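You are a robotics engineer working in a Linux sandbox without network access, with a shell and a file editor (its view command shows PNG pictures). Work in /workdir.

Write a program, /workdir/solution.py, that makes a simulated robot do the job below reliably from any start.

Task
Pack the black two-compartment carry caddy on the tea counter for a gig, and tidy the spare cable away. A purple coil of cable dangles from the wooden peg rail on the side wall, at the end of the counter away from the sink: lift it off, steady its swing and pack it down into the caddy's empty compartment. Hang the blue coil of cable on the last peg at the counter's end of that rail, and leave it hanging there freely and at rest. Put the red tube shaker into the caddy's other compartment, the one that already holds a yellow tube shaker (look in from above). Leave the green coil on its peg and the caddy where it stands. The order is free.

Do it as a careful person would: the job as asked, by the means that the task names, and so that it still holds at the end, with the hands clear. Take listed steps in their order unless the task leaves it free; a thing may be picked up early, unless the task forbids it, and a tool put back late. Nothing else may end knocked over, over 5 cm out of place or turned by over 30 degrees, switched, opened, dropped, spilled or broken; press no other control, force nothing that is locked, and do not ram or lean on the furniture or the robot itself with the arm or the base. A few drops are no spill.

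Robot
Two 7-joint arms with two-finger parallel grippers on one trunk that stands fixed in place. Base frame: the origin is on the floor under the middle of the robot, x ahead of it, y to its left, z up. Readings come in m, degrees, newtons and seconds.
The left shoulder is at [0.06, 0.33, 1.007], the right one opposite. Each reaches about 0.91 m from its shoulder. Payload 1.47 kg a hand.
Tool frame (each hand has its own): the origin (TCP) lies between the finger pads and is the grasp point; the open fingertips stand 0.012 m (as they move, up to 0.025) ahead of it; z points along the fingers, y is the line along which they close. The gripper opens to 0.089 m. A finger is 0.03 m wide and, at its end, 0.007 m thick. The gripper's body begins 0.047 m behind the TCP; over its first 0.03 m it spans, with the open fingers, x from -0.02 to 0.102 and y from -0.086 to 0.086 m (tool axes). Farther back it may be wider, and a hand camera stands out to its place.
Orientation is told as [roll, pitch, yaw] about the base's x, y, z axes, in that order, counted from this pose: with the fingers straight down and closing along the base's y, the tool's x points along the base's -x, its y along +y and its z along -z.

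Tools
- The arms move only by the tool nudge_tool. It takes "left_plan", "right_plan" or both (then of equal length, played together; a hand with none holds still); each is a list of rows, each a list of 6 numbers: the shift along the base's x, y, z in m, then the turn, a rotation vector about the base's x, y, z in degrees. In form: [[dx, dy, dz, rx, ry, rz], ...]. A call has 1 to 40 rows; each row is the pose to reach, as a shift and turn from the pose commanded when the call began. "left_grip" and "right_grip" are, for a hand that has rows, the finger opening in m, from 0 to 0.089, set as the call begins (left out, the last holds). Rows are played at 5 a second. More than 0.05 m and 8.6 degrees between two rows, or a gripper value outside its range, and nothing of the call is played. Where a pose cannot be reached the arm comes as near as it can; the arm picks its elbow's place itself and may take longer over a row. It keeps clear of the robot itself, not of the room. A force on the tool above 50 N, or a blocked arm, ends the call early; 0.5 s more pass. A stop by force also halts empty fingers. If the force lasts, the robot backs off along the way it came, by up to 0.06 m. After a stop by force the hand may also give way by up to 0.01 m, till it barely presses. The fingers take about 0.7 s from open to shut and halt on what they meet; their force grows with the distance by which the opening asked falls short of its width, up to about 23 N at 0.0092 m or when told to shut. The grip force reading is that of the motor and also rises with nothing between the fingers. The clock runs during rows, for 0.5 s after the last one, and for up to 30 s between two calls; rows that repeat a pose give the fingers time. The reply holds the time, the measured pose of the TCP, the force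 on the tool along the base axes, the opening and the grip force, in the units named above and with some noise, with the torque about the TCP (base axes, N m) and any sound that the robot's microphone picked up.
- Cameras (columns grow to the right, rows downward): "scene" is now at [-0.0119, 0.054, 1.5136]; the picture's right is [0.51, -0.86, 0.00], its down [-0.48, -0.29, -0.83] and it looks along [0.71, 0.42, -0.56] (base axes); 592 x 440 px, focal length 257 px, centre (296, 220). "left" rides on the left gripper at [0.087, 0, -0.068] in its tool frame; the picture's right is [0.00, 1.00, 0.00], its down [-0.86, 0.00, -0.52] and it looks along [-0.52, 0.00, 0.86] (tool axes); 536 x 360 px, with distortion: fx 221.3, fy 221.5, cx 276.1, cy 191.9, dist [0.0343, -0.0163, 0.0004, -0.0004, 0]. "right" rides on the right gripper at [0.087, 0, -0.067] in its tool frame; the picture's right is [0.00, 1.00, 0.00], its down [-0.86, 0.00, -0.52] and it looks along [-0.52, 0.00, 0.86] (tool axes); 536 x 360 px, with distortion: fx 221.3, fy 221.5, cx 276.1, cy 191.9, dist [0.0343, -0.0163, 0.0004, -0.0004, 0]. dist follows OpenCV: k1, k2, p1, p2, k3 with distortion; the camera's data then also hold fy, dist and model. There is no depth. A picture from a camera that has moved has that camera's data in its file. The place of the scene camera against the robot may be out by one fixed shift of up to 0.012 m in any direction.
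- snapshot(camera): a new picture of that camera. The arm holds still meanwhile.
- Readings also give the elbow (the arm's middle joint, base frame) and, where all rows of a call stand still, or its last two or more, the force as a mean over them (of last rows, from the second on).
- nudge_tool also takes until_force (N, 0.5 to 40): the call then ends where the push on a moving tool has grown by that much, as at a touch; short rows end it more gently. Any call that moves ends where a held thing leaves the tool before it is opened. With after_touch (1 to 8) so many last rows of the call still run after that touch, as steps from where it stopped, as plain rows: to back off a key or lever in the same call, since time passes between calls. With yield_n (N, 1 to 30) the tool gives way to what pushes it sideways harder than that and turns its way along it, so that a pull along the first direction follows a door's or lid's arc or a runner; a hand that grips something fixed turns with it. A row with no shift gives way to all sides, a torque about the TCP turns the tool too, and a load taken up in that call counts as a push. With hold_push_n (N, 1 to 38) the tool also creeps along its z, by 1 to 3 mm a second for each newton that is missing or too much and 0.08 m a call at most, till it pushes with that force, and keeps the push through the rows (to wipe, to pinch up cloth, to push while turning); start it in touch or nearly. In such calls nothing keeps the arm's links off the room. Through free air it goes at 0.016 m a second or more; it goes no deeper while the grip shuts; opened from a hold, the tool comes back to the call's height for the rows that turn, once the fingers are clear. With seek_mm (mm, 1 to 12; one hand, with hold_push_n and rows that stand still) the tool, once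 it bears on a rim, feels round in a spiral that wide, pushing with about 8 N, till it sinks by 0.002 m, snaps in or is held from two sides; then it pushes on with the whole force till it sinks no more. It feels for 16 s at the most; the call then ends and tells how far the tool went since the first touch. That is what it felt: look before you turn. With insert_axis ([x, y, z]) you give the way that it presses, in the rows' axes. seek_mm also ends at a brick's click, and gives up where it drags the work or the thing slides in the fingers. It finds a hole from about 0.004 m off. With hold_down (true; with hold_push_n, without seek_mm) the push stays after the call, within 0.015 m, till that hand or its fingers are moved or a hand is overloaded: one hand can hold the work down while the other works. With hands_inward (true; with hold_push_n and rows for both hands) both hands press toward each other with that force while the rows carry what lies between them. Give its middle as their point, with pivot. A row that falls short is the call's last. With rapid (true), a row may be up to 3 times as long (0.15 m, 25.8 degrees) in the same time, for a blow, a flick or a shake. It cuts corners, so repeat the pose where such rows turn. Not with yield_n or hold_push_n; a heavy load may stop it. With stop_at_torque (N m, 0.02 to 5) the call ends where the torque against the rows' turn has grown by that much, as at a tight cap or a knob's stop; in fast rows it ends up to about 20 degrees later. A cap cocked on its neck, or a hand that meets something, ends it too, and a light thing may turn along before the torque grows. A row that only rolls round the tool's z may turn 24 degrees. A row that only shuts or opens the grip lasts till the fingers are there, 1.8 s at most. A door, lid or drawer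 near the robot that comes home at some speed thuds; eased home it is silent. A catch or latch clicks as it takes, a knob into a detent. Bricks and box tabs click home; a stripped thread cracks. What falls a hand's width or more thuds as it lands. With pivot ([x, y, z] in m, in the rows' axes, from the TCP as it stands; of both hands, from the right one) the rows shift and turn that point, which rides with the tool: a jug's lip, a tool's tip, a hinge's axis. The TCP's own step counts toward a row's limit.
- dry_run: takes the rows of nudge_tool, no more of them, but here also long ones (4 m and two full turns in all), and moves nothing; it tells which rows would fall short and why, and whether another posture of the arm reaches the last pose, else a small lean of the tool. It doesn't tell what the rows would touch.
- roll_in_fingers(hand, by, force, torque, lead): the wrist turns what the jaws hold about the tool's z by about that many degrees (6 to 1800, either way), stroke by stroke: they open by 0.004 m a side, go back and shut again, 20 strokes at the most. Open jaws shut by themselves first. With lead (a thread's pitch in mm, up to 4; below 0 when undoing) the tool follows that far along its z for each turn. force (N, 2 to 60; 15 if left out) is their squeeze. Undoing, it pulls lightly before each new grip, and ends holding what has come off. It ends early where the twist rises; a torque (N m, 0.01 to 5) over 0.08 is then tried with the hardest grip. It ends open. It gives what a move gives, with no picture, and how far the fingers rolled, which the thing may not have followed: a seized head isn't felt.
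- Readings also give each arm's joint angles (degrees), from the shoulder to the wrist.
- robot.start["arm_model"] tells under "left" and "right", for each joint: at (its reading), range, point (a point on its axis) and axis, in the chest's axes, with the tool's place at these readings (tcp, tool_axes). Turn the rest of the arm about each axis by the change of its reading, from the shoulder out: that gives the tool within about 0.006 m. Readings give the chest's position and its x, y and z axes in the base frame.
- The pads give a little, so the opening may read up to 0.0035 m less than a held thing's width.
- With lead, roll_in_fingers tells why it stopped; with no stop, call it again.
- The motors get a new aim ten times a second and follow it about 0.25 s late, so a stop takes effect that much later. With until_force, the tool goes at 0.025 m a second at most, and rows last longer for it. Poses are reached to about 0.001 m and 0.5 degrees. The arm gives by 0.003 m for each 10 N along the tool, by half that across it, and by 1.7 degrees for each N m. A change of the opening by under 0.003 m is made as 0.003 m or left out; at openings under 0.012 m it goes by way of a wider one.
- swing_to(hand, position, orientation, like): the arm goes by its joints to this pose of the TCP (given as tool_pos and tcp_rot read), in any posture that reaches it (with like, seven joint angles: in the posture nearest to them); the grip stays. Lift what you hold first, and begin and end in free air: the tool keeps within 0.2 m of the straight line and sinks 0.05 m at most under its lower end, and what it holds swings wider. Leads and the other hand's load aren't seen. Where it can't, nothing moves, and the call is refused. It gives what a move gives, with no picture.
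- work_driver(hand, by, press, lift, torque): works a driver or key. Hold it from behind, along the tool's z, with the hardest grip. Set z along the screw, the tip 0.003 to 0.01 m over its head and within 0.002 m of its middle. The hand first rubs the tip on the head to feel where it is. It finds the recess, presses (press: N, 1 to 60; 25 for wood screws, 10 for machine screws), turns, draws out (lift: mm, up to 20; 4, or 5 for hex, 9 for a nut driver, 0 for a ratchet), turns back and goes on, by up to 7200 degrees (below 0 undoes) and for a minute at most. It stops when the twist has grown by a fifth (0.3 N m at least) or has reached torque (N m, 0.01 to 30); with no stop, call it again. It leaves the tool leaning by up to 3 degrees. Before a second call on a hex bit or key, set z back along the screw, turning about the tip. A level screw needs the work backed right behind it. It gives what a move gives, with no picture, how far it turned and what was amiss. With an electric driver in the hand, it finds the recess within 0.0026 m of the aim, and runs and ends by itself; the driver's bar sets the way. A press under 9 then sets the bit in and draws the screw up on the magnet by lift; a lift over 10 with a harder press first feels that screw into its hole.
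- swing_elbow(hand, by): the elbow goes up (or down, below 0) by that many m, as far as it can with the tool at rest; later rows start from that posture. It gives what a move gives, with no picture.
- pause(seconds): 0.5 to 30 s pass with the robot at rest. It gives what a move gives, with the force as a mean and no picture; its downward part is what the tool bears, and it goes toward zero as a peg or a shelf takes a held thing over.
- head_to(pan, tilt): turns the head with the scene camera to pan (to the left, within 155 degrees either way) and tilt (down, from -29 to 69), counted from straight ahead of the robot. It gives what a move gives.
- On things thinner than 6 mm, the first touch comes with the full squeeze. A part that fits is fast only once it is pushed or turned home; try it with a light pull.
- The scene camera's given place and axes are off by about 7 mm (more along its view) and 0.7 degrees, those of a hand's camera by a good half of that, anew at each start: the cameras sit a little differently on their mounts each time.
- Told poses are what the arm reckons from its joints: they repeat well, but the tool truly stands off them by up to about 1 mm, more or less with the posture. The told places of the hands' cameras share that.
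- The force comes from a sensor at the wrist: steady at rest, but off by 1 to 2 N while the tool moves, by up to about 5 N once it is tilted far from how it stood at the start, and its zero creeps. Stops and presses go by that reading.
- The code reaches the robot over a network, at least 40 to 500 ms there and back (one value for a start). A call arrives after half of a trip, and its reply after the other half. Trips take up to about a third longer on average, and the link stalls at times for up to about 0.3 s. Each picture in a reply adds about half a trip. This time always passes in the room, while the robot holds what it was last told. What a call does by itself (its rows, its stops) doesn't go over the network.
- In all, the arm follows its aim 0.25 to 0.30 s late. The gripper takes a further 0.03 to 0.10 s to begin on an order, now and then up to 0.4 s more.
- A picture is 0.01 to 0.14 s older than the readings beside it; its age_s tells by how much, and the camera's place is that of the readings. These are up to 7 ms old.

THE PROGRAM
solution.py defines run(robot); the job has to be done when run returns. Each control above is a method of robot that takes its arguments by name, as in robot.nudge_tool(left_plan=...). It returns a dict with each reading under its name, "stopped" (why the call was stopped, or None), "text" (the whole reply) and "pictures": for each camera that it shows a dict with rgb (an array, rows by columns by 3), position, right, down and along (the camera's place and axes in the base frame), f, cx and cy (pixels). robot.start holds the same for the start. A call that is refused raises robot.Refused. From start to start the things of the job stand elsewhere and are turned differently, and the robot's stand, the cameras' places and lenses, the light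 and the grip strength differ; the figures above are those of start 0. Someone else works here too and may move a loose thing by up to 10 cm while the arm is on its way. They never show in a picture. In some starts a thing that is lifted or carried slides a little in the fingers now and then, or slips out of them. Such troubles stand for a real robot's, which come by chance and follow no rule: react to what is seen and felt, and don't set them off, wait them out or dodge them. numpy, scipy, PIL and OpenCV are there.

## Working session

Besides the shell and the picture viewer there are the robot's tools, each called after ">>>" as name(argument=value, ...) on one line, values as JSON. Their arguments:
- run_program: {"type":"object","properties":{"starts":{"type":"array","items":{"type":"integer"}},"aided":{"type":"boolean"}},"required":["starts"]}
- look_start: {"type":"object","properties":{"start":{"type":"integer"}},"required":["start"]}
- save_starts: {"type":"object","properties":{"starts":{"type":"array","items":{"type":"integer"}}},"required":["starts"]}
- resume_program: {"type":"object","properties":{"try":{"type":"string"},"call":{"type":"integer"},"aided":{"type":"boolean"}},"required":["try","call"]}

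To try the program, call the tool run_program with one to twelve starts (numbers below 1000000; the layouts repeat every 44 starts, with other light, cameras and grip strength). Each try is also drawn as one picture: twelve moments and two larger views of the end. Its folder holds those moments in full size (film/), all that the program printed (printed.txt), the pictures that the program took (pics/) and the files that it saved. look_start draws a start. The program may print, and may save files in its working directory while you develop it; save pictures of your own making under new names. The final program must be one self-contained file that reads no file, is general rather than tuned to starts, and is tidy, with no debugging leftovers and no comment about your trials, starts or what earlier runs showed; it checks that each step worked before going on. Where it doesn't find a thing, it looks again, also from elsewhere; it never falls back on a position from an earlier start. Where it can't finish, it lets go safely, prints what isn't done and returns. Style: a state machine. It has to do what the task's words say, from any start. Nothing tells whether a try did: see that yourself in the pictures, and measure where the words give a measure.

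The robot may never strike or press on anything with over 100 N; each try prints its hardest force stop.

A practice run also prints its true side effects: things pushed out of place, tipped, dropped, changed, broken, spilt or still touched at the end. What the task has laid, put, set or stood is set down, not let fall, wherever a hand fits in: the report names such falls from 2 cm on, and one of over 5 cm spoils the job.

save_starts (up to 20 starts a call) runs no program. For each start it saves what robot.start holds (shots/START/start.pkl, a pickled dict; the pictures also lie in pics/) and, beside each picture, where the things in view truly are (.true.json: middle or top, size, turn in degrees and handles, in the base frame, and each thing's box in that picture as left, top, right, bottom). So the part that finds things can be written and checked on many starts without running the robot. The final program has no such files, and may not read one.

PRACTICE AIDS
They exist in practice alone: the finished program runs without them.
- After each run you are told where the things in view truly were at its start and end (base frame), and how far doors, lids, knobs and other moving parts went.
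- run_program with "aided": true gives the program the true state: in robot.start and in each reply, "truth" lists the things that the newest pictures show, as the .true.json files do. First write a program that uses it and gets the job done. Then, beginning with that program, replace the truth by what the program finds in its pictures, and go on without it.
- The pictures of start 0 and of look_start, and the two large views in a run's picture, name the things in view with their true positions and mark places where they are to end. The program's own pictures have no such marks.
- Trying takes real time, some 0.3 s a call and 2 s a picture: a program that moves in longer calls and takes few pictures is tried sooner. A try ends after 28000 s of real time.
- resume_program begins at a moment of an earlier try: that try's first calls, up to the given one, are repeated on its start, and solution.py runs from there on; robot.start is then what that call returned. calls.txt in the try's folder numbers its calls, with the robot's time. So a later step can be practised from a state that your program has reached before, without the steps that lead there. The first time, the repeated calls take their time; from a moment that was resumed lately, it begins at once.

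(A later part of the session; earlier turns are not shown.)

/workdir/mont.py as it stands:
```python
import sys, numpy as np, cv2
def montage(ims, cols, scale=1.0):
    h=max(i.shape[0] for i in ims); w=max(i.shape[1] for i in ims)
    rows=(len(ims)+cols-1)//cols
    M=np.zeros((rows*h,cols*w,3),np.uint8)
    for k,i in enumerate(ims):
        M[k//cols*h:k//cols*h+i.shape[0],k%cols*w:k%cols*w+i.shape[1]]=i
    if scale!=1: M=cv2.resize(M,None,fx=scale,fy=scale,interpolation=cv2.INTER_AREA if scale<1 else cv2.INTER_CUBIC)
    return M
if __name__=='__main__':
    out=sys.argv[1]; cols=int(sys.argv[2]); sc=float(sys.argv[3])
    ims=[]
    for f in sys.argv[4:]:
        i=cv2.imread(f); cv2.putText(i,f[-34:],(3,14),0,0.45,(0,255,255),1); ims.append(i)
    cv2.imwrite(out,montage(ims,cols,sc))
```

```bash
cd /workdir; cat > tab.py <<'E'
import pickle, json, numpy as np, sys
def frame(t):
    c=[x for x in t if x['name']=='coiled cable' and x['tilt']>80]
    a=np.radians(c[0]['yaw']); R=np.array([[np.cos(a),np.sin(a),0],[-np.sin(a),np.cos(a),0],[0,0,1]])
    c.sort(key=lambda x:-(R@x['centre'])[0])
    o=np.array(c[0]['centre'])*[1,1,0]-R.T@[0,0.041,0]
    return c[0]['yaw'],R,o
if __name__=='__main__':
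  for s in range(44):
    d=pickle.load(open(f'shots/{s}/start.pkl','rb'))
    t=json.load(open(f'shots/{s}/pics/000_scene.true.json'))['things']
    yaw,R,o=frame(t)
    out=['%d yaw %d base %s'%(s,yaw,np.round(R@-o,2)[:2])]
    for x in t:
        p=x.get('centre',x.get('top'))
        if x['name'] in('tube shaker','carry caddy') or (x['name']=='coiled cable' and x['tilt']<80):
            out.append('%s %s %s'%(x['name'][:4] if p[2]!=0.974 else 'yel',np.round(R@(np.array(p)-o),2).tolist()[:2],round(x.get('yaw',0)-yaw) if x['name']!='tube shaker' else x['tilt']))
    print(' | '.join(out), np.round(d['left_tool_pos'],2) if s>31 else '', np.round(d['right_tool_pos'],2) if s>31 else '')
E
python3 tab.py;  python3 mont.py /tmp/m.png 4 0.8 $(for s in 32 33 34 35 36 37 38 39 40 41 42 43; do echo shots/$s/pics/000_scene.png; done)
```

```text
0 yaw 0 base [-0.37 -0.5 ] | coil [0.21, -0.1] 180 | tube [0.37, -0.09] 0 | carr [0.21, -0.41] 90  
1 yaw -45 base [-0.47 -0.51] | coil [0.21, -0.11] 180 | tube [0.37, -0.07] 0 | carr [0.21, -0.42] 90 | yel [0.3, -0.55] 0  
2 yaw 0 base [-0.37 -0.46] | coil [0.21, -0.18] 180 | tube [0.36, -0.13] 0  
3 yaw -45 base [-0.47 -0.51] | coil [0.19, -0.21] -5 | tube [0.36, -0.25] 0 | carr [0.21, -0.51] 90 | yel [0.3, -0.65] 0  
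4 yaw -45 base [-0.42 -0.46] | coil [0.22, -0.07] 156 | tube [0.43, 0.03] 0 | carr [0.24, -0.45] 90 | yel [0.33, -0.58] 0  
5 yaw 0 base [-0.42 -0.46] | coil [0.2, -0.19] 180 | tube [0.44, -0.21] 0 | yel [0.15, -0.39] 0  
6 yaw 0 base [-0.37 -0.46] | coil [0.21, -0.21] 180 | tube [0.38, -0.05] 0 | yel [0.3, -0.65] 0 | carr [0.21, -0.52] 90  
7 yaw -45 base [-0.42 -0.46] | coil [0.22, -0.16] -93 | tube [0.37, -0.11] 0 | carr [0.21, -0.53] 90 | yel [0.3, -0.66] 0  
8 yaw 0 base [-0.42 -0.46] | coil [0.21, -0.09] 180 | tube [0.38, -0.03] 0  
9 yaw -45 base [-0.37 -0.81] | coil [0.22, -0.11] 13 | tube [0.39, -0.1] 0 | yel [0.3, -0.62] 0 | carr [0.21, -0.48] 90  
10 yaw 0 base [-0.47 -0.5 ] | coil [0.21, -0.16] 180 | tube [0.38, -0.15] 0  
11 yaw 0 base [-0.37 -0.5 ] | coil [0.21, -0.22] 180 | tube [0.36, -0.21] 0  
12 yaw 0 base [-0.42 -0.46] | coil [0.25, -0.08] -166 | tube [0.41, -0.45] 0  
13 yaw -45 base [-0.42 -0.46] | coil [0.24, -0.07] 84 | tube [0.41, -0.14] 0 | carr [0.25, -0.45] 90 | yel [0.33, -0.58] 0  
14 yaw 0 base [-0.42 -0.46] | coil [0.21, -0.09] 180 | tube [0.41, -0.17] 0  
15 yaw 0 base [-0.37 -0.46] | coil [0.19, -0.09] -87 | tube [0.35, -0.18] 0  
16 yaw -45 base [-0.42 -0.46] | coil [0.2, -0.1] -102 | tube [0.37, -0.12] 0 | carr [0.21, -0.43] 90 | yel [0.3, -0.56] 0  
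17 yaw 0 base [-0.42 -0.46] | coil [0.2, -0.12] -3 | tube [0.22, -0.29] 0 | yel [0.12, -0.61] 0  
18 yaw -45 base [-0.42 -0.46] | coil [0.24, -0.07] 4 | tube [0.41, -0.09] 0 | carr [0.24, -0.45] 90 | yel [0.33, -0.58] 0  
19 yaw -45 base [-0.47 -0.51] | coil [0.21, -0.19] 187 | tube [0.38, -0.17] 0 | carr [0.21, -0.53] 90 | yel [0.3, -0.67] 0  
20 yaw -45 base [-0.37 -0.81] | coil [0.22, -0.09] 183 | tube [0.42, 0.03] 0 | yel [0.33, -0.58] 0  
21 yaw 0 base [-0.42 -0.5 ] | coil [0.23, -0.11] -173 | tube [0.43, -0.01] 0  
22 yaw -45 base [-0.47 -0.46] | coil [0.21, -0.07] 138 | tube [0.45, -0.04] 0 | carr [0.26, -0.45] 90 | yel [0.34, -0.58] 0  
23 yaw -45 base [-0.47 -0.51] | coil [0.2, -0.1] 159 | tube [0.4, -0.17] 0 | carr [0.25, -0.45] 90 | yel [0.34, -0.58] 0  
24 yaw -45 base [-0.47 -0.51] | coil [0.22, -0.1] -124 | tube [0.43, -0.14] 0 | carr [0.25, -0.45] 90 | yel [0.33, -0.58] 0  
25 yaw 0 base [-0.47 -0.46] | coil [0.21, -0.16] 180 | tube [0.37, -0.06] 0  
26 yaw 0 base [-0.42 -0.5 ] | coil [0.21, -0.17] 180 | tube [0.37, -0.11] 0  
27 yaw 0 base [-0.42 -0.46] | coil [0.19, -0.04] -102 | tube [0.39, -0.11] 0  
28 yaw -45 base [-0.42 -0.46] | coil [0.19, -0.2] -8 | tube [0.4, -0.28] 0 | carr [0.21, -0.52] 90 | yel [0.3, -0.65] 0  
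29 yaw -45 base [-0.47 -0.46] | coil [0.19, -0.16] -89 | tube [0.38, -0.24] 0 | carr [0.21, -0.52] 90  
30 yaw 0 base [-0.37 -0.5 ] | coil [0.21, -0.16] -2 | tube [0.36, -0.2] 0  
31 yaw -90 base [-0.37 -0.4 ] | coil [0.22, -0.04] 270 | tube [0.39, -0.06] 0 | carr [0.21, -0.4] 90 | yel [0.3, -0.53] 0  
32 yaw -45 base [-0.37 -0.81] | coil [0.18, -0.15] 87 | tube [0.37, -0.11] 0 | yel [0.3, -0.64] 0 | carr [0.21, -0.5] 90 [0.33 0.33 1.23] [ 0.33 -0.33  1.23]
33 yaw 0 base [-0.47 -0.46] | coil [0.2, -0.08] -89 | tube [0.37, 0.0] 0 [0.33 0.33 1.23] [ 0.33 -0.33  1.23]
34 yaw 0 base [-0.42 -0.46] | coil [0.21, -0.22] 180 | tube [0.38, -0.26] 0 [0.33 0.33 1.23] [ 0.33 -0.33  1.23]
35 yaw 0 base [-0.37 -0.5 ] | coil [0.26, -0.08] -152 | tube [0.19, -0.27] 0 [0.33 0.33 1.23] [ 0.33 -0.33  1.23]
36 yaw -45 base [-0.47 -0.51] | coil [0.21, -0.06] 10 | tube [0.37, -0.17] 0 | carr [0.21, -0.48] 90 | yel [0.3, -0.61] 0 [0.42 0.24 1.23] [ 0.33 -0.33  1.23]
37 yaw -45 base [-0.47 -0.51] | coil [0.22, -0.04] 83 | tube [0.38, -0.15] 0 | carr [0.21, -0.41] 90 | yel [0.3, -0.54] 0 [0.42 0.24 1.23] [ 0.33 -0.33  1.23]
38 yaw 0 base [-0.47 -0.46] | coil [0.21, -0.09] 180 | tube [0.39, -0.13] 0 [0.33 0.33 1.23] [ 0.33 -0.33  1.23]
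39 yaw -45 base [-0.42 -0.5 ] | coil [0.21, -0.08] 180 | tube [0.38, -0.09] 0 | carr [0.21, -0.39] 90 | yel [0.3, -0.53] 0 [0.42 0.24 1.23] [ 0.33 -0.33  1.23]
40 yaw 0 base [-0.47 -0.46] | coil [0.21, -0.05] 130 | tube [0.42, -0.19] 0 [0.33 0.33 1.23] [ 0.33 -0.33  1.23]Traceback (most recent call last):
  File "/workdir/tab.py", line 10, in <module>
    d=pickle.load(open(f'shots/{s}/start.pkl','rb'))
                  ~~~~^^^^^^^^^^^^^^^^^^^^^^^^^^^^^
FileNotFoundError: [Errno 2] No such file or directory: 'shots/41/start.pkl'
[ WARN:0@0.196] global loadsave.cpp:275 findDecoder imread_('shots/41/pics/000_scene.png'): can't open/read file: check file path/integrity
Traceback (most recent call last):
  File "/workdir/mont.py", line 15, in <module>
    cv2.imwrite(out,montage(ims,cols,sc))
                    ~~~~~~~^^^^^^^^^^^^^
  File "/workdir/mont.py", line 3, in montage
    h=max(i.shape[0] for i in ims); w=max(i.shape[1] for i in ims)
  File "/workdir/mont.py", line 3, in <genexpr>
    h=max(i.shape[0] for i in ims); w=max(i.shape[1] for i in ims)
          ^^^^^^^
AttributeError: 'NoneType' object has no attribute 'shape'
```

View /tmp/m.png

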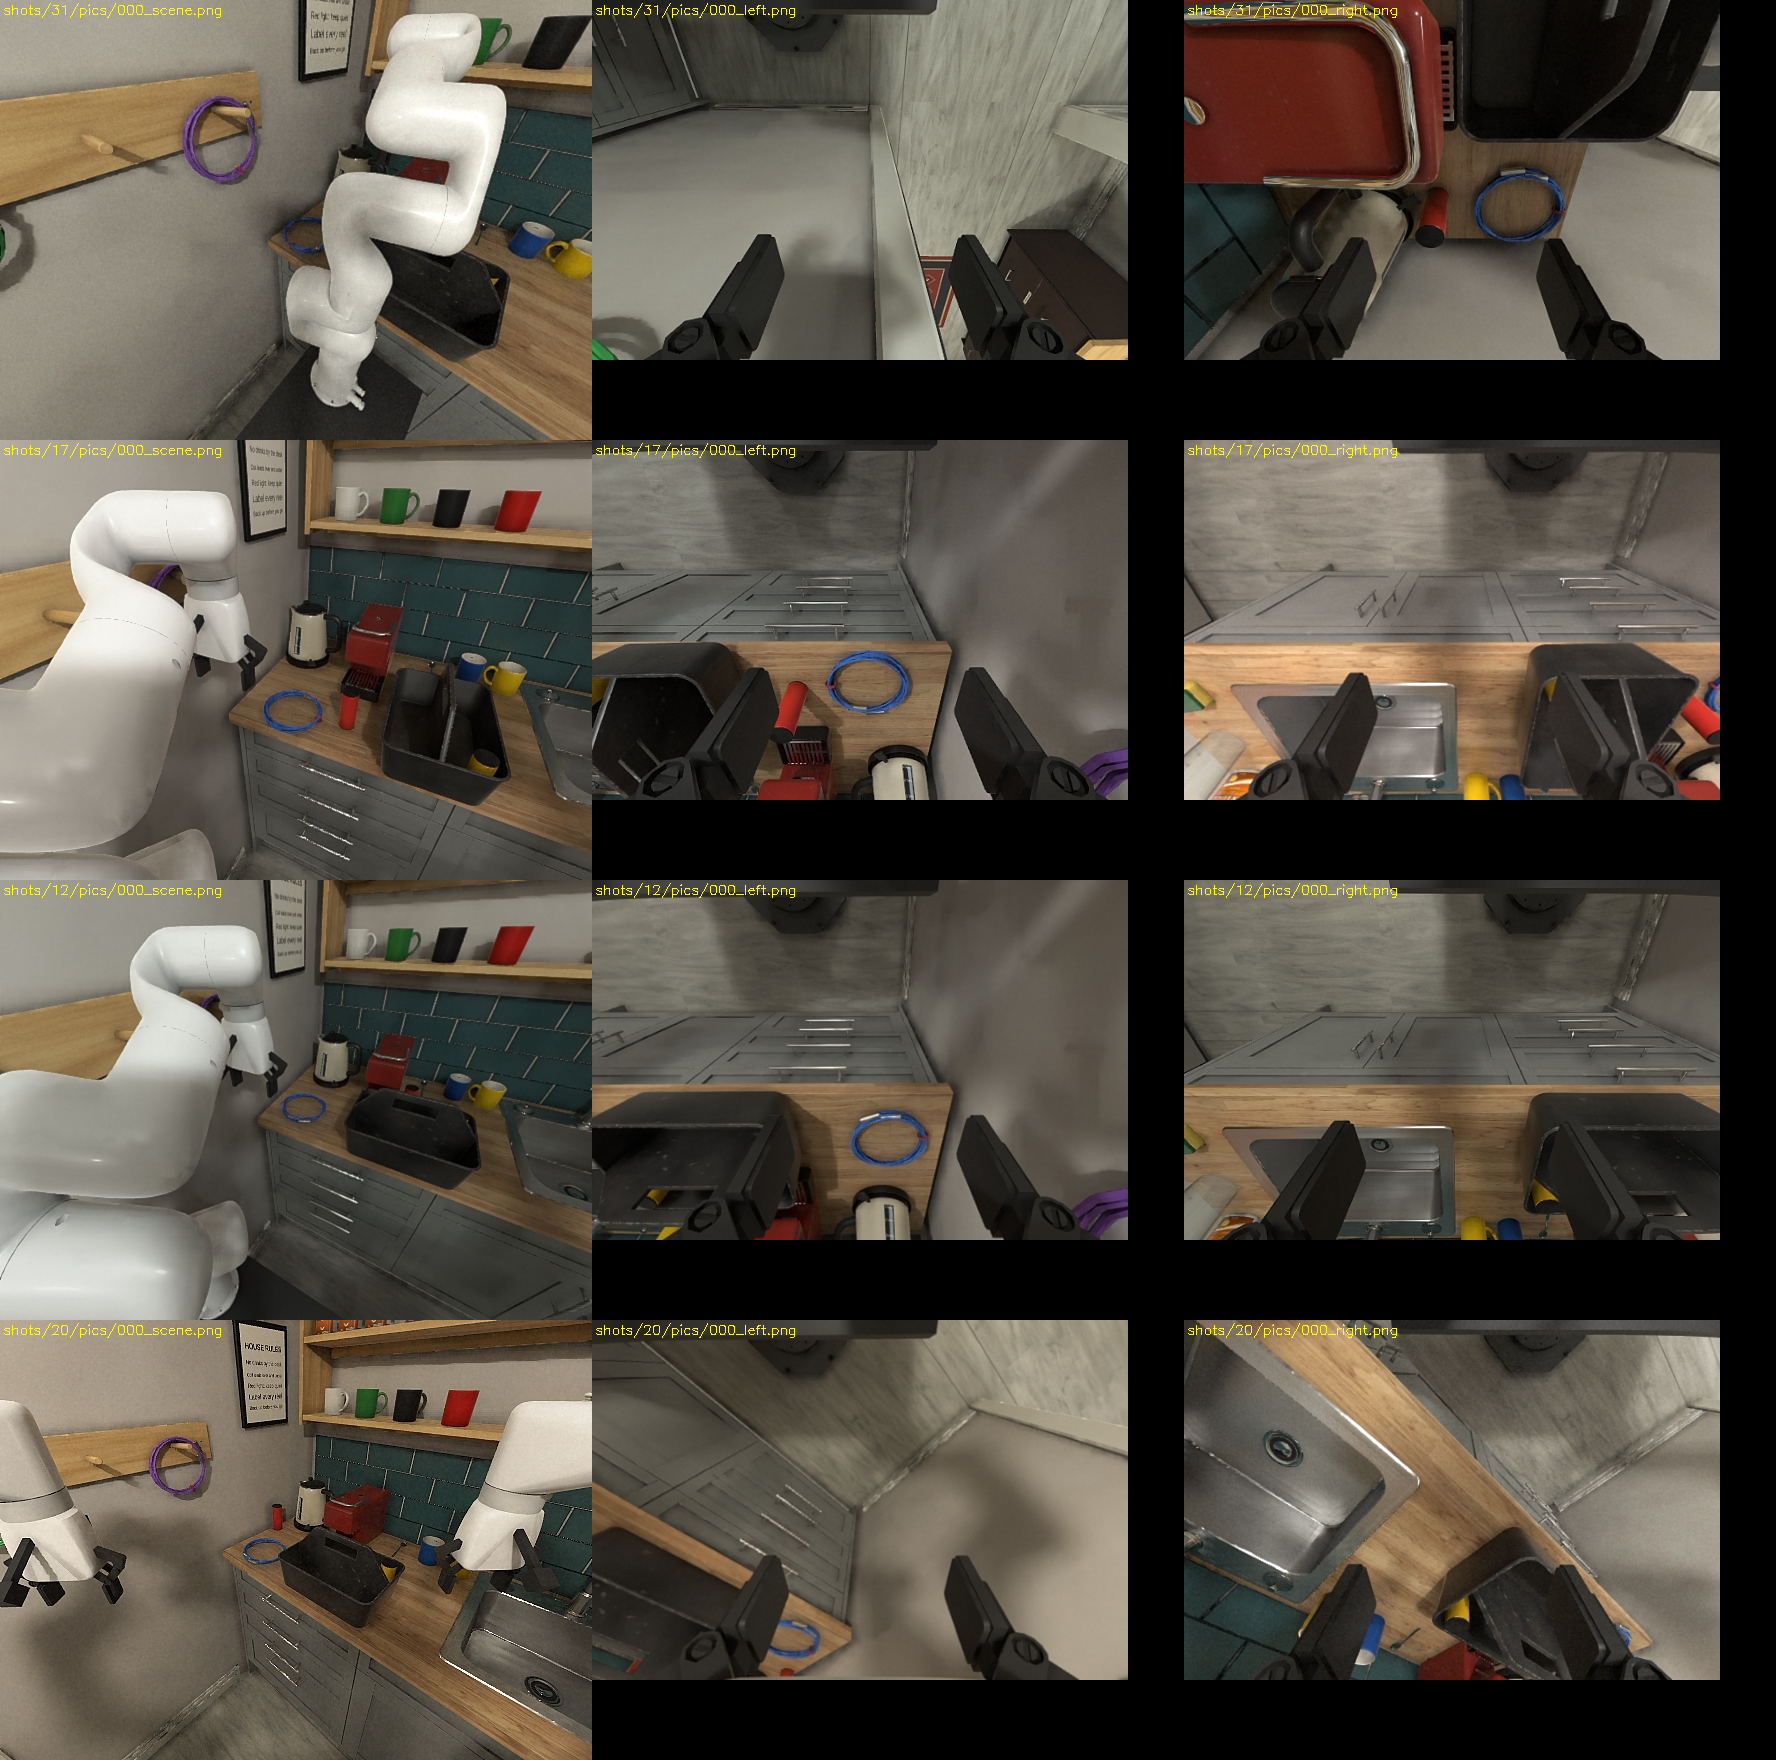

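```bash
cd /workdir; sed -i 's/for s in range(44):/for s in [42,43]:/' tab.py; python3 tab.py; python3 mont.py /tmp/m.png 4 0.62 $(for s in 33 34 35 38 40 42 43 21 14 15 27 30; do echo shots/$s/pics/000_scene.png; done)
```

```text
42 yaw 0 base [-0.42 -0.46] | coil [0.24, -0.05] -107 | tube [0.42, -0.14] 0 [0.33 0.33 1.23] [ 0.33 -0.33  1.23]
43 yaw -45 base [-0.42 -0.46] | coil [0.21, -0.03] -79 | tube [0.41, -0.04] 0 | carr [0.25, -0.45] 90 | yel [0.33, -0.58] 0 [0.32 0.26 1.23] [ 0.33 -0.33  1.23]
```

View /tmp/m.png

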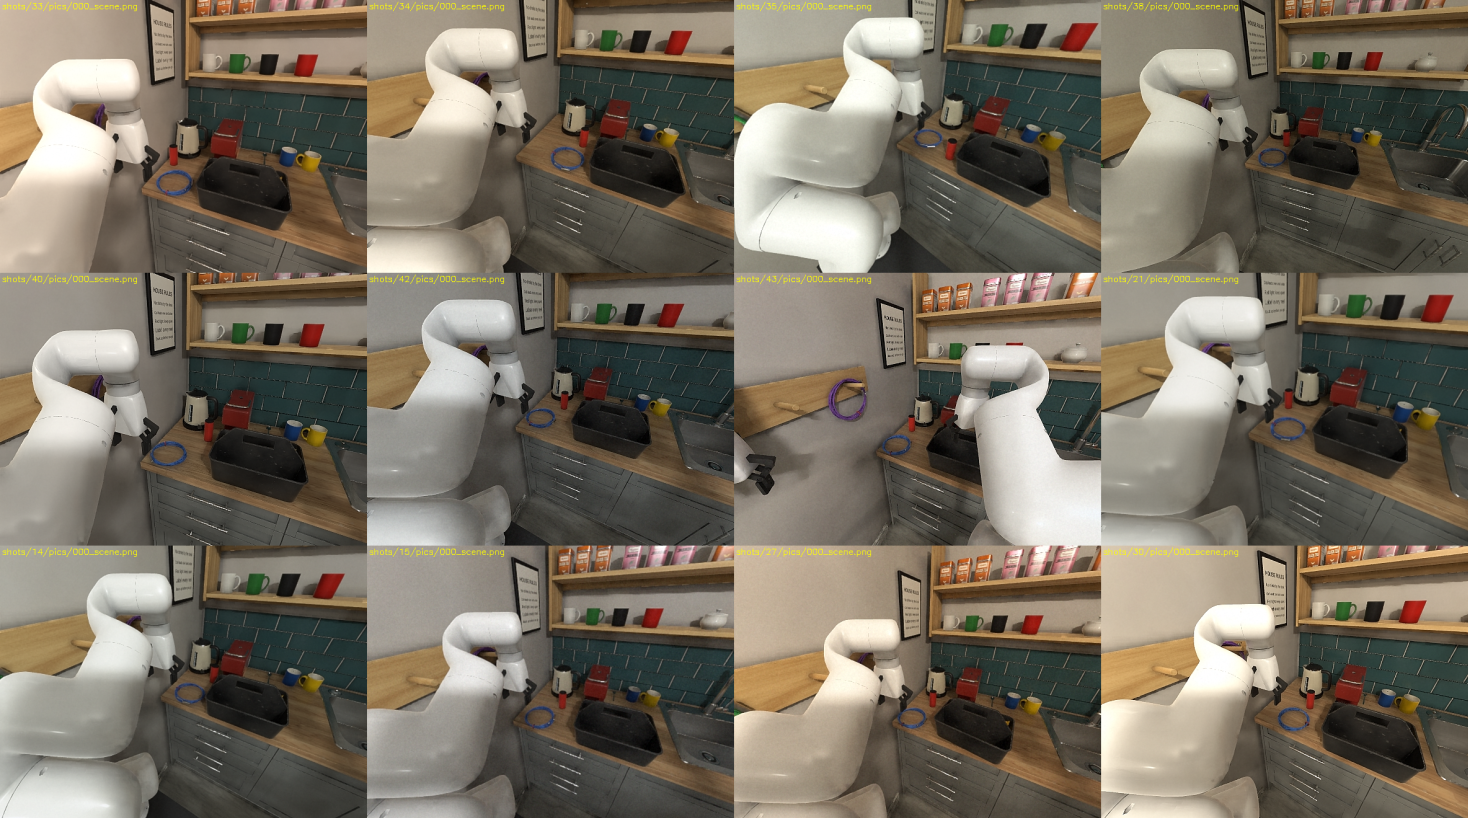

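```bash
cd /workdir; cat > reach.py <<'E'
import pickle, json, numpy as np, sys
from tab import frame
S={'L':np.array([0.06,0.33,1.007]),'R':np.array([0.06,-0.33,1.007])}
for s in range(44):
    if s==41: continue
    t=json.load(open(f'shots/{s}/pics/000_scene.true.json'))['things']
    yaw,R,o=frame(t)
    out=['%2d yaw %3d'%(s,yaw)]
    P={'peg':o+[0,0,1.374]}
    for x in t:
        p=x.get('centre',x.get('top'))
        if x['name']=='tube shaker' and p[2]==0.97: P['red']=np.array(p)
        if x['name']=='coiled cable' and x['tilt']<80: P['blue']=np.array(p)
        if x['name']=='carry caddy': P['caddy']=np.array(p)
    for k in ('peg','blue','red','caddy'):
        if k in P: out.append('%s L%.2f R%.2f'%(k,np.linalg.norm(P[k]-S['L']),np.linalg.norm(P[k]-S['R'])))
    print(' | '.join(out))
E
python3 reach.py; python3 -c "
import pickle,numpy as np
d=pickle.load(open('shots/0/start.pkl','rb'))['arm_model']['left']
p=np.array(d['point']+[d['tcp']]); print(np.linalg.norm(np.diff(p,axis=0),axis=1))"
```

```text
 0 yaw   0 | peg L0.51 R0.96 | blue L0.53 R0.90 | red L0.68 R1.01 | caddy L0.58 R0.67
 1 yaw -45 | peg L0.79 R0.81 | blue L0.88 R0.72 | red L1.04 R0.84 | caddy L0.89 R0.49
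 2 yaw   0 | peg L0.50 R0.92 | blue L0.53 R0.81 | red L0.67 R0.93
 3 yaw -45 | peg L0.79 R0.81 | blue L0.86 R0.62 | red L1.03 R0.71 | caddy L0.92 R0.45
 4 yaw -45 | peg L0.73 R0.76 | blue L0.85 R0.69 | red L1.06 R0.89 | caddy L0.90 R0.44
 5 yaw   0 | peg L0.53 R0.94 | blue L0.57 R0.82 | red L0.80 R0.99
 6 yaw   0 | peg L0.50 R0.92 | blue L0.53 R0.78 | red L0.69 R1.00 | caddy L0.65 R0.59
 7 yaw -45 | peg L0.73 R0.76 | blue L0.84 R0.62 | red L0.99 R0.75 | caddy L0.89 R0.38
 8 yaw   0 | peg L0.53 R0.94 | blue L0.58 R0.91 | red L0.75 R1.06
 9 yaw -45 | peg L0.85 R1.07 | blue L0.89 R0.94 | red L1.04 R1.02 | caddy L0.78 R0.60
10 yaw   0 | peg L0.58 R1.00 | blue L0.63 R0.92 | red L0.79 R1.04
11 yaw   0 | peg L0.51 R0.96 | blue L0.53 R0.81 | red L0.68 R0.92
12 yaw   0 | peg L0.53 R0.94 | blue L0.61 R0.93 | red L0.84 R0.84
13 yaw -45 | peg L0.73 R0.76 | blue L0.86 R0.70 | red L1.02 R0.75 | caddy L0.90 R0.44
14 yaw   0 | peg L0.53 R0.94 | blue L0.58 R0.90 | red L0.77 R0.98
15 yaw   0 | peg L0.50 R0.92 | blue L0.51 R0.87 | red L0.66 R0.90
16 yaw -45 | peg L0.73 R0.76 | blue L0.82 R0.65 | red L0.98 R0.73 | caddy L0.86 R0.42
17 yaw   0 | peg L0.53 R0.94 | blue L0.56 R0.87 | red L0.60 R0.76
18 yaw -45 | peg L0.73 R0.76 | blue L0.87 R0.70 | red L1.03 R0.78 | caddy L0.90 R0.44
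19 yaw -45 | peg L0.79 R0.81 | blue L0.88 R0.66 | red L1.04 R0.78 | caddy L0.93 R0.44
20 yaw -45 | peg L0.85 R1.07 | blue L0.90 R0.96 | red L1.12 R1.14
21 yaw   0 | peg L0.54 R0.98 | blue L0.60 R0.94 | red L0.81 R1.15
22 yaw -45 | peg L0.78 R0.77 | blue L0.88 R0.71 | red L1.12 R0.88 | caddy L0.96 R0.50
23 yaw -45 | peg L0.79 R0.81 | blue L0.88 R0.72 | red L1.06 R0.79 | caddy L0.94 R0.51
24 yaw -45 | peg L0.79 R0.81 | blue L0.90 R0.73 | red L1.09 R0.84 | caddy L0.94 R0.51
25 yaw   0 | peg L0.56 R0.96 | blue L0.63 R0.88 | red L0.78 R1.06
26 yaw   0 | peg L0.54 R0.98 | blue L0.58 R0.88 | red L0.74 R1.03
27 yaw   0 | peg L0.53 R0.94 | blue L0.56 R0.93 | red L0.75 R1.01
28 yaw -45 | peg L0.73 R0.76 | blue L0.81 R0.56 | red L1.01 R0.65 | caddy L0.89 R0.38
29 yaw -45 | peg L0.78 R0.77 | blue L0.86 R0.62 | red L1.04 R0.70 | caddy L0.94 R0.43
30 yaw   0 | peg L0.51 R0.96 | blue L0.52 R0.85 | red L0.67 R0.92
31 yaw -90 | peg L0.86 R0.51 | blue L0.97 R0.41 | red L1.13 R0.51 | caddy L0.91 R0.26
32 yaw -45 | peg L0.85 R1.07 | blue L0.84 R0.90 | red L1.02 R1.00 | caddy L0.77 R0.58
33 yaw   0 | peg L0.56 R0.96 | blue L0.62 R0.94 | red L0.79 R1.10
34 yaw   0 | peg L0.53 R0.94 | blue L0.58 R0.81 | red L0.75 R0.90
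35 yaw   0 | peg L0.51 R0.96 | blue L0.59 R0.95 | red L0.51 R0.75
36 yaw -45 | peg L0.79 R0.81 | blue L0.89 R0.75 | red L1.03 R0.77 | caddy L0.91 R0.46
37 yaw -45 | peg L0.79 R0.81 | blue L0.90 R0.78 | red L1.04 R0.79 | caddy L0.89 R0.50
38 yaw   0 | peg L0.56 R0.96 | blue L0.63 R0.93 | red L0.80 R1.04
39 yaw -45 | peg L0.75 R0.80 | blue L0.84 R0.71 | red L1.01 R0.81 | caddy L0.84 R0.47
40 yaw   0 | peg L0.56 R0.96 | blue L0.63 R0.97 | red L0.83 R1.02
42 yaw   0 | peg L0.53 R0.94 | blue L0.61 R0.95 | red L0.78 R1.01
43 yaw -45 | peg L0.73 R0.76 | blue L0.83 R0.71 | red L1.03 R0.82 | caddy L0.90 R0.44
[0.         0.29300795 0.05253161 0.35113036 0.         0.12326419
 0.14980003]
```

```bash
mkdir -p /workdir/dev; cd /workdir/dev; cat > xlib.py <<'E'
import numpy as np, cv2, pickle, time
from scipy.spatial.transform import Rotation as Rot
R0=np.diag([-1.,1,-1])
def rpy2R(r): return Rot.from_euler('xyz',r,degrees=True).as_matrix()@R0
def R2rpy(R): return Rot.from_matrix(R@R0).as_euler('xyz',degrees=True)
def unit(v): v=np.asarray(v,float); return v/np.linalg.norm(v)
def axes(z,x):
    z=unit(z); x=np.asarray(x,float); x=unit(x-z*(x@z)); return np.column_stack([x,np.cross(z,x),z])
class X:
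    def __init__(s,robot):
        s.r=robot; s.last=robot.start; s.log=[]; s.n=0
        s.cmd={h:s.pose(h) for h in('left','right')}
        t=robot.start.get('truth')
        if t:
            t=t['things'] if isinstance(t,dict) else t
            s.truth=t
            c=[x for x in t if x['name']=='coiled cable' and x['tilt']>80]
            a=np.radians(c[0]['yaw']); R=np.array([[np.cos(a),-np.sin(a),0],[np.sin(a),np.cos(a),0],[0,0,1]])
            c.sort(key=lambda x:-(R.T@x['centre'])[0])
            s.R=R; s.o=np.array(c[0]['centre'])*[1,1,0]-R@[0,0.041,0]
    def pose(s,h): return np.array(s.last[h+'_tool_pos']),rpy2R(s.last[h+'_tcp_rot'])
    def rec(s,name,kw,r):
        if 'left_tool_pos' in r: s.last=r
        s.log.append((name,kw,{k:v for k,v in r.items()}))
        return r
    def call(s,name,**kw):
        try: r=getattr(s.r,name)(**kw)
        except s.r.Refused as e:
            print('refused',name,e); return None
        return s.rec(name,kw,r)
    def go(s,h,p,R=None,room=True,step=0.04,ang=7,**kw):
        p0,Ra=s.pose(h)
        if room:
            p=s.o+s.R@np.array(p); R=None if R is None else s.R@R
        if R is None: R=Ra
        rv=Rot.from_matrix(R@Ra.T).as_rotvec(degrees=True); d=p-p0
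        n=int(max(1,np.ceil(np.linalg.norm(d)/step),np.ceil(np.linalg.norm(rv)/ang)))
        n=min(n,40)
        rows=[list(map(float,np.r_[d,rv]*(i+1)/n)) for i in range(n)]
        if 'grip' in kw: kw[h+'_grip']=kw.pop('grip')
        r=s.call('nudge_tool',**{h+'_plan':rows},**kw)
        if r:
            p1,R1=s.pose(h)
            print('go',np.round(s.R.T@(p1-s.o),3),'err',np.round(np.linalg.norm(p1-p),4),np.round(np.degrees(Rot.from_matrix(R@R1.T).magnitude()),1),r['stopped'],r[h+'_joint angles'],'F',r[h+'_ft_force'],'T',r[h+'_torque'],'op',r[h+'_opening'],r[h+'_grasp_force'],'t',r['t'],list(r.get('pictures',{})))
        return r
    def snap(s,c): return s.call('snapshot',camera=c)
    def save(s): pickle.dump((s.r.start,s.log),open('log.pkl','wb'))
E
cat > e1.py <<'E'
def run(robot):
    x=X(robot); h='right'
    print(robot.start.get('truth'))
    r=x.go(h,[0.05,-0.45,1.30]); print(r['text'])
    r=x.call('dry_run',right_plan=[[0.1,0,0,0,0,0],[0.9,0,0,0,0,0]]); print(r)
    r=x.snap(h); print(r['text'])
    x.go(h,[0.16,-0.42,1.27],axes([0,0,-1],[-1,0,0])); x.snap(h)
    x.go(h,[0.13,-0.42,1.30],axes([-0.5,0,-0.86],[-1,0,0])); x.snap(h)
    x.go(h,[0.21,-0.45,1.28],axes([0,-0.3,-0.86],[0,-1,0])); x.snap(h)
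    x.go(h,[0.15,-0.20,1.20],axes([0,0,-1],[-0.5,-1,0])); x.snap(h)
    x.go(h,[0.15,-0.15,1.03],axes([0,0.1,-1],[-0.5,-1,0])); x.snap(h)
    x.go(h,[0.05,-0.2,1.25],axes([0,0.3,-1],[0,-1,0]))
    x.go(h,[0.0,-0.12,1.25],axes([0,1,-0.6],[0,-1,-1])); x.snap(h)
    x.go(h,[0.10,-0.08,1.28],axes([-0.5,1,-0.6],[0,-1,-1])); x.snap(h)
    x.go(h,[-0.15,-0.06,1.28],axes([0.8,1,-0.6],[-0.5,-1,-1])); x.snap(h)
    x.go(h,[-0.12,-0.22,1.38],axes([0,1,0],[0,0,-1])); x.snap('scene');x.snap('left')
    r=x.call('swing_elbow',hand=h,by=-0.05); print(r['text'])
    r=x.call('head_to',pan=-5,tilt=15); print(r['text'],r['pictures'].keys())
    x.save()
E
cat xlib.py e1.py > ../solution.py
```

```text
(no output)
```

>>> run_program(starts=[1], aided=true)

```text
start 1: the program ran to its end; ended at 24 s after 25 calls; force stops 0; side effects: none; picture: runs/005_start1/film.png
truly, at the start (base frame, m): coiled cable middle [0.719, 0.054, 1.297], turned -45.0 degrees; coiled cable middle [0.762, -0.199, 0.921], turned 135.0 degrees; right cable peg top [0.689, 0.025, 1.374], turned -45.0 degrees; tube shaker middle [0.897, -0.287, 0.97], turned -78.0 degrees; coiled cable middle [0.393, 0.379, 1.297], turned -45.0 degrees; carry caddy middle [0.545, -0.421, 1.015], turned 45.0 degrees; tube shaker middle [0.51, -0.575, 0.974], turned -45.0 degrees
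truly, at the end (base frame, m): coiled cable middle [0.719, 0.054, 1.297], turned -45.0 degrees; coiled cable middle [0.762, -0.199, 0.921], turned 135.0 degrees; right cable peg top [0.689, 0.025, 1.374], turned -45.0 degrees; tube shaker middle [0.897, -0.287, 0.97], turned -78.0 degrees; coiled cable middle [0.393, 0.379, 1.297], turned -45.0 degrees
truly, parts that move: coffee machine pod lever turns from 0 (shut) to 95 (open) degrees: -0 at the start, -0 to -0 on the way, -0 at the end; coffee machine brew button slides from 0 (shut) to 2 (open) mm: -0 at the start, -0 to -0 on the way, -0 at the end; kettle switch turns from 0 (shut) to 14 (open) degrees: -0 at the start, -0 to -0 on the way, -0 at the end; top tea counter drawer slides from 0 (shut) to 475 (open) mm: 0 at the start, 0 to 0 on the way, 0 at the end; kettle lid turns from 0 (shut) to 82 (open) degrees: -0 at the start, -0 to -0 on the way, -0 at the end
-0.198  1.242] err 0.0093 1.3 None [-18.6, 59.5, 133.2, 53.5, -86.5, 124.2, -175.3] F [-0.2, -0.1, 0.4] T [0.02, -0.02, 0.01] op 0.0888 0.1 t 12.2 []
go [ 0.003 -0.127  1.251] err 0.0072 3.1 stopped in row 7 (right hand): the arm was blocked (forearm on something outside); the commanded pose is now the measured one [-30.0, 87.7, 140.5, 99.5, -101.6, 87.8, -159.5] F [0.3, -0.2, 0.2] T [0.01, -0.02, 0.06] op 0.0888 0.0 t 14.4 []
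go [ 0.062 -0.101  1.275] err 0.0439 9.7 None [-23.3, 86.1, 145.0, 76.7, -91.8, 86.1, -175.2] F [0.1, -0.3, 0.2] T [0.05, -0.05, 0.04] op 0.0888 0.0 t 15.7 []
go [-0.145 -0.056  1.271] err 0.011 0.7 None [-7.1, 59.0, 117.6, 90.3, -122.5, 101.3, -119.7] F [-0.2, -0.4, 0.3] T [0.0, -0.01, 0.05] op 0.0888 0.0 t 18.6 []
go [-0.122 -0.219  1.38 ] err 0.0018 0.3 None [-34.7, 90.2, 147.2, 124.8, -118.7, 70.6, -137.2] F [-0.1, -0.1, 0.1] T [0.02, -0.07, 0.01] op 0.0888 0.0 t 21.4 []
t: 22.8
left_tool_pos: [0.4224, 0.2378, 1.2294]
left_tcp_rot: [0.1, 0.0, 0.1]
left_ft_force: [-0.1, 0.3, -0.2]
left_torque: [-0.04, -0.01, 0.0]
left_opening: 0.0888
left_grasp_force: 0.0
left_joint angles: [95.3, -27.6, -52.4, 83.8, -23.4, 112.2, -143.0]
left_elbow: [0.111, 0.4328, 1.2811]
right_tool_pos: [0.4487, -0.0442, 1.38]
right_tcp_rot: [11.4, -90.0, 33.8]
right_ft_force: [-0.2, 0.3, 0.0]
right_torque: [0.03, -0.09, -0.03]
right_opening: 0.0888
right_grasp_force: 0.1
right_joint angles: [-16.7, 100.5, 156.7, 126.7, -129.0, 86.2, -146.6]
right_elbow: [0.3501, -0.3951, 1.0009]
chest position: [0.0, -0.0, 1.0069]
chest axes: [[1.0, 0.0001, 0.0], [-0.0001, 1.0, 0.0], [0.0, 0.0, 1.0]]
head pan, tilt: [-16.3, 27.8]
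hardest press of base, trunk or arm so far: 39 N
stops so far: 1
t: 24.0
left_tool_pos: [0.4224, 0.2377, 1.2293]
left_tcp_rot: [0.1, 0.0, 0.1]
left_ft_force: [-0.2, -0.1, -0.3]
left_torque: [0.01, -0.03, 0.0]
left_opening: 0.0888
left_grasp_force: 0.1
left_joint angles: [95.3, -27.6, -52.4, 83.8, -23.4, 112.2, -143.0]
left_elbow: [0.111, 0.4328, 1.2811]
right_tool_pos: [0.4487, -0.0442, 1.38]
right_tcp_rot: [-4.2, -90.0, 49.2]
right_ft_force: [-0.2, -0.1, 0.3]
right_torque: [0.0, -0.06, 0.0]
right_opening: 0.0888
right_grasp_force: 0.0
right_joint angles: [-16.8, 100.4, 156.6, 126.7, -129.1, 86.3, -146.5]
right_elbow: [0.3499, -0.3961, 1.0009]
chest position: [0.0, -0.0001, 1.0069]
chest axes: [[1.0, 0.0, 0.0], [0.0, 1.0, 0.0], [0.0, 0.0, 1.0]]
head pan, tilt: [-5.1, 15.1]
hardest press of base, trunk or arm so far: 39 N
stops so far: 1 dict_keys([])
```

```bash
cd /workdir/runs/005_start1; ls . pics film; cut -c1-260 printed.txt | grep -v "^left_\|^right_\|^chest\|^head" | head -24; python3 ../../mont.py /tmp/m.png 3 1 pics/0[0-9][1-9]_*.png pics/010*.png pics/020*png 2>&1 | tail -1
```

```text
.:
calls.txt
film
film.png
log.pkl
pics
printed.txt
solution.py

film:
00_0s.png
01_0s.png
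02_5s.png
03_5s.png
04_12s.png
05_12s.png
06_19s.png
07_19s.png
08_22s.png
09_22s.png
10_24s.png
11_24s.png

pics:
000_left.json
000_left.png
000_right.json
000_right.png
000_scene.json
000_scene.png
003_right.json
003_right.png
005_right.json
005_right.png
007_right.json
007_right.png
010_right.json
010_right.png
012_right.json
012_right.png
014_right.json
014_right.png
018_right.json
018_right.png
020_right.json
020_right.png
023_right.json
023_right.png
025_scene.json
025_scene.png
026_left.json
026_left.png
[{'name': 'coiled cable', 'centre': [0.719, 0.054, 1.297], 'size': [0.205, 0.201, 0.032], 'yaw': -45.0, 'tilt': 89, 'foot_top_z': [1.169, 1.425]}, {'name': 'coiled cable', 'centre': [0.762, -0.199, 0.921], 'size': [0.205, 0.201, 0.032], 'yaw': 135.0, 'tilt': 0
go [ 0.05  -0.451  1.3  ] err 0.0011 0.1 None [75.8, -15.3, -54.6, 65.1, -14.9, 123.1, -166.1] F [-0.2, -0.4, -0.1] T [0.04, -0.04, -0.01] op 0.0888 0.0 t 1.2 []
t: 1.2
right joints allow a turn about the tool's z of: [350.0, -40.0]
{'stopped': None, 'text': 'right hand would fall short: row 1, 2 (row 1: the arm is stretched; short by 0.013 m and 0.0 degrees; no clear posture reaches the last pose from here)', 'right hand would fall short': 'row 1, 2 (row 1: the arm is stretched; short by
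taken
go [ 0.16  -0.419  1.269] err 0.0014 0.2 None [35.2, 22.8, -73.1, 47.0, 26.2, 123.4, -156.4] F [0.2, -0.5, -0.4] T [0.04, 0.05, 0.01] op 0.0888 0.0 t 3.4 []
go [ 0.155 -0.42   1.275] err 0.0355 25.0 None [8.1, 31.1, -61.3, 22.5, 42.4, 138.8, -152.3] F [0.4, 0.0, -0.1] T [0.01, 0.06, 0.01] op 0.0888 0.0 t 4.5 []
go [ 0.155 -0.421  1.275] err 0.0625 90.0 None [6.4, 31.6, -60.5, 20.8, 43.2, 139.5, -152.9] F [0.3, 0.0, 0.2] T [0.01, 0.06, 0.0] op 0.0888 0.0 t 5.5 []
go [ 0.152 -0.364  1.253] err 0.1725 46.4 None [10.9, 33.5, -52.2, 22.0, 37.4, 133.5, -162.4] F [0.2, 0.1, 0.0] T [-0.01, 0.04, 0.0] op 0.0888 0.0 t 7.3 []
go [ 0.15  -0.151  1.029] err 0.0011 0.3 None [-12.5, 37.6, 40.6, 63.0, -20.9, 81.8, -175.6] F [0.5, 0.0, -0.2] T [-0.01, 0.05, 0.0] op 0.0888 0.1 t 9.9 []
go [ 0.054 -0.198  1.242] err 0.0093 1.3 None [-18.6, 59.5, 133.2, 53.5, -86.5, 124.2, -175.3] F [-0.2, -0.1, 0.4] T [0.02, -0.02, 0.01] op 0.0888 0.1 t 12.2 []
go [ 0.003 -0.127  1.251] err 0.0072 3.1 stopped in row 7 (right hand): the arm was blocked (forearm on something outside); the commanded pose is now the measured one [-30.0, 87.7, 140.5, 99.5, -101.6, 87.8, -159.5] F [0.3, -0.2, 0.2] T [0.01, -0.02, 0.06] op 
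go [ 0.062 -0.101  1.275] err 0.0439 9.7 None [-23.3, 86.1, 145.0, 76.7, -91.8, 86.1, -175.2] F [0.1, -0.3, 0.2] T [0.05, -0.05, 0.04] op 0.0888 0.0 t 15.7 []
go [-0.145 -0.056  1.271] err 0.011 0.7 None [-7.1, 59.0, 117.6, 90.3, -122.5, 101.3, -119.7] F [-0.2, -0.4, 0.3] T [0.0, -0.01, 0.05] op 0.0888 0.0 t 18.6 []
go [-0.122 -0.219  1.38 ] err 0.0018 0.3 None [-34.7, 90.2, 147.2, 124.8, -118.7, 70.6, -137.2] F [-0.1, -0.1, 0.1] T [0.02, -0.07, 0.01] op 0.0888 0.0 t 21.4 []
t: 22.8
hardest press of base, trunk or arm so far: 39 N
stops so far: 1
t: 24.0
hardest press of base, trunk or arm so far: 39 N
stops so far: 1 dict_keys([])
```

```bash
cd /workdir/runs/005_start1; python3 ../../mont.py /tmp/m.png 3 1 pics/005_right.png pics/007_right.png pics/012_right.png pics/014_right.png pics/018_right.png pics/020_right.png pics/023_right.png pics/025_scene.png film/07_19s.png; python3 -c "
import pickle
s,l=pickle.load(open('log.pkl','rb'))
print(l[1][2]); print(l[0][2]['text'][-200:]); print(l[2][2].keys())"
```

```text
{'stopped': None, 'text': 'right hand would fall short: row 1, 2 (row 1: the arm is stretched; short by 0.013 m and 0.0 degrees; no clear posture reaches the last pose from here)', 'right hand would fall short': 'row 1, 2 (row 1: the arm is stretched; short by 0.013 m and 0.0 degrees; no clear posture reaches the last pose from here)', 'truth': [{'name': 'coiled cable', 'centre': [0.719, 0.054, 1.297], 'size': [0.205, 0.201, 0.032], 'yaw': -45.0, 'tilt': 89, 'foot_top_z': [1.169, 1.425]}, {'name': 'coiled cable', 'centre': [0.762, -0.199, 0.921], 'size': [0.205, 0.201, 0.032], 'yaw': 135.0, 'tilt': 0, 'foot_top_z': [0.905, 0.938]}, {'name': 'right cable peg', 'top': [0.689, 0.025, 1.374], 'size': [0.02, 0.1], 'yaw': -45.0}, {'name': 'tube shaker', 'centre':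 [0.897, -0.287, 0.97], 'size': [0.048, 0.048, 0.12], 'yaw': -78.0, 'tilt': 0, 'foot_top_z': [0.91, 1.03]}, {'name': 'coiled cable', 'centre': [0.393, 0.379, 1.297], 'size': [0.205, 0.201, 0.032], 'yaw': -45.0, 'tilt': 89, 'foot_top_z': [1.169, 1.425]}, {'name': 'carry caddy', 'centre': [0.545, -0.421, 1.015], 'size': [0.36, 0.26, 0.21], 'yaw': 45.0, 'tilt': 0, 'foot_top_z': [0.91, 1.12], 'handles': [[0.545, -0.421, 1.108]]}, {'name': 'tube shaker', 'centre': [0.51, -0.575, 0.974], 'size': [0.048, 0.048, 0.12], 'yaw': -45.0, 'tilt': 0, 'foot_top_z': [0.914, 1.034]}, {'name': 'coffee machine pod lever', 'centre': [0.773, -0.479, 1.145], 'handles': [[0.743, -0.449, 1.147]], 'moves': 'turns', 'axis': [0.71, 0.71, 0.0], 'pivot': [0.828, -0.534, 1.141], 'now': -0.0, 'shut_open': [0.0, 95.0]}], 'pictures': {}}
 joints allow a turn about the tool's z of: [350.0, -40.0]
chest position: [0.0002, -0.0001, 1.007]
chest axes: [[1.0, 0.0, 0.0], [0.0, 1.0, 0.0002], [0.0, -0.0002, 1.0]]
head pan, tilt: [-16.3, 27.8]
dict_keys(['stopped', 'text', 'taken', 'truth', 'pictures'])
```

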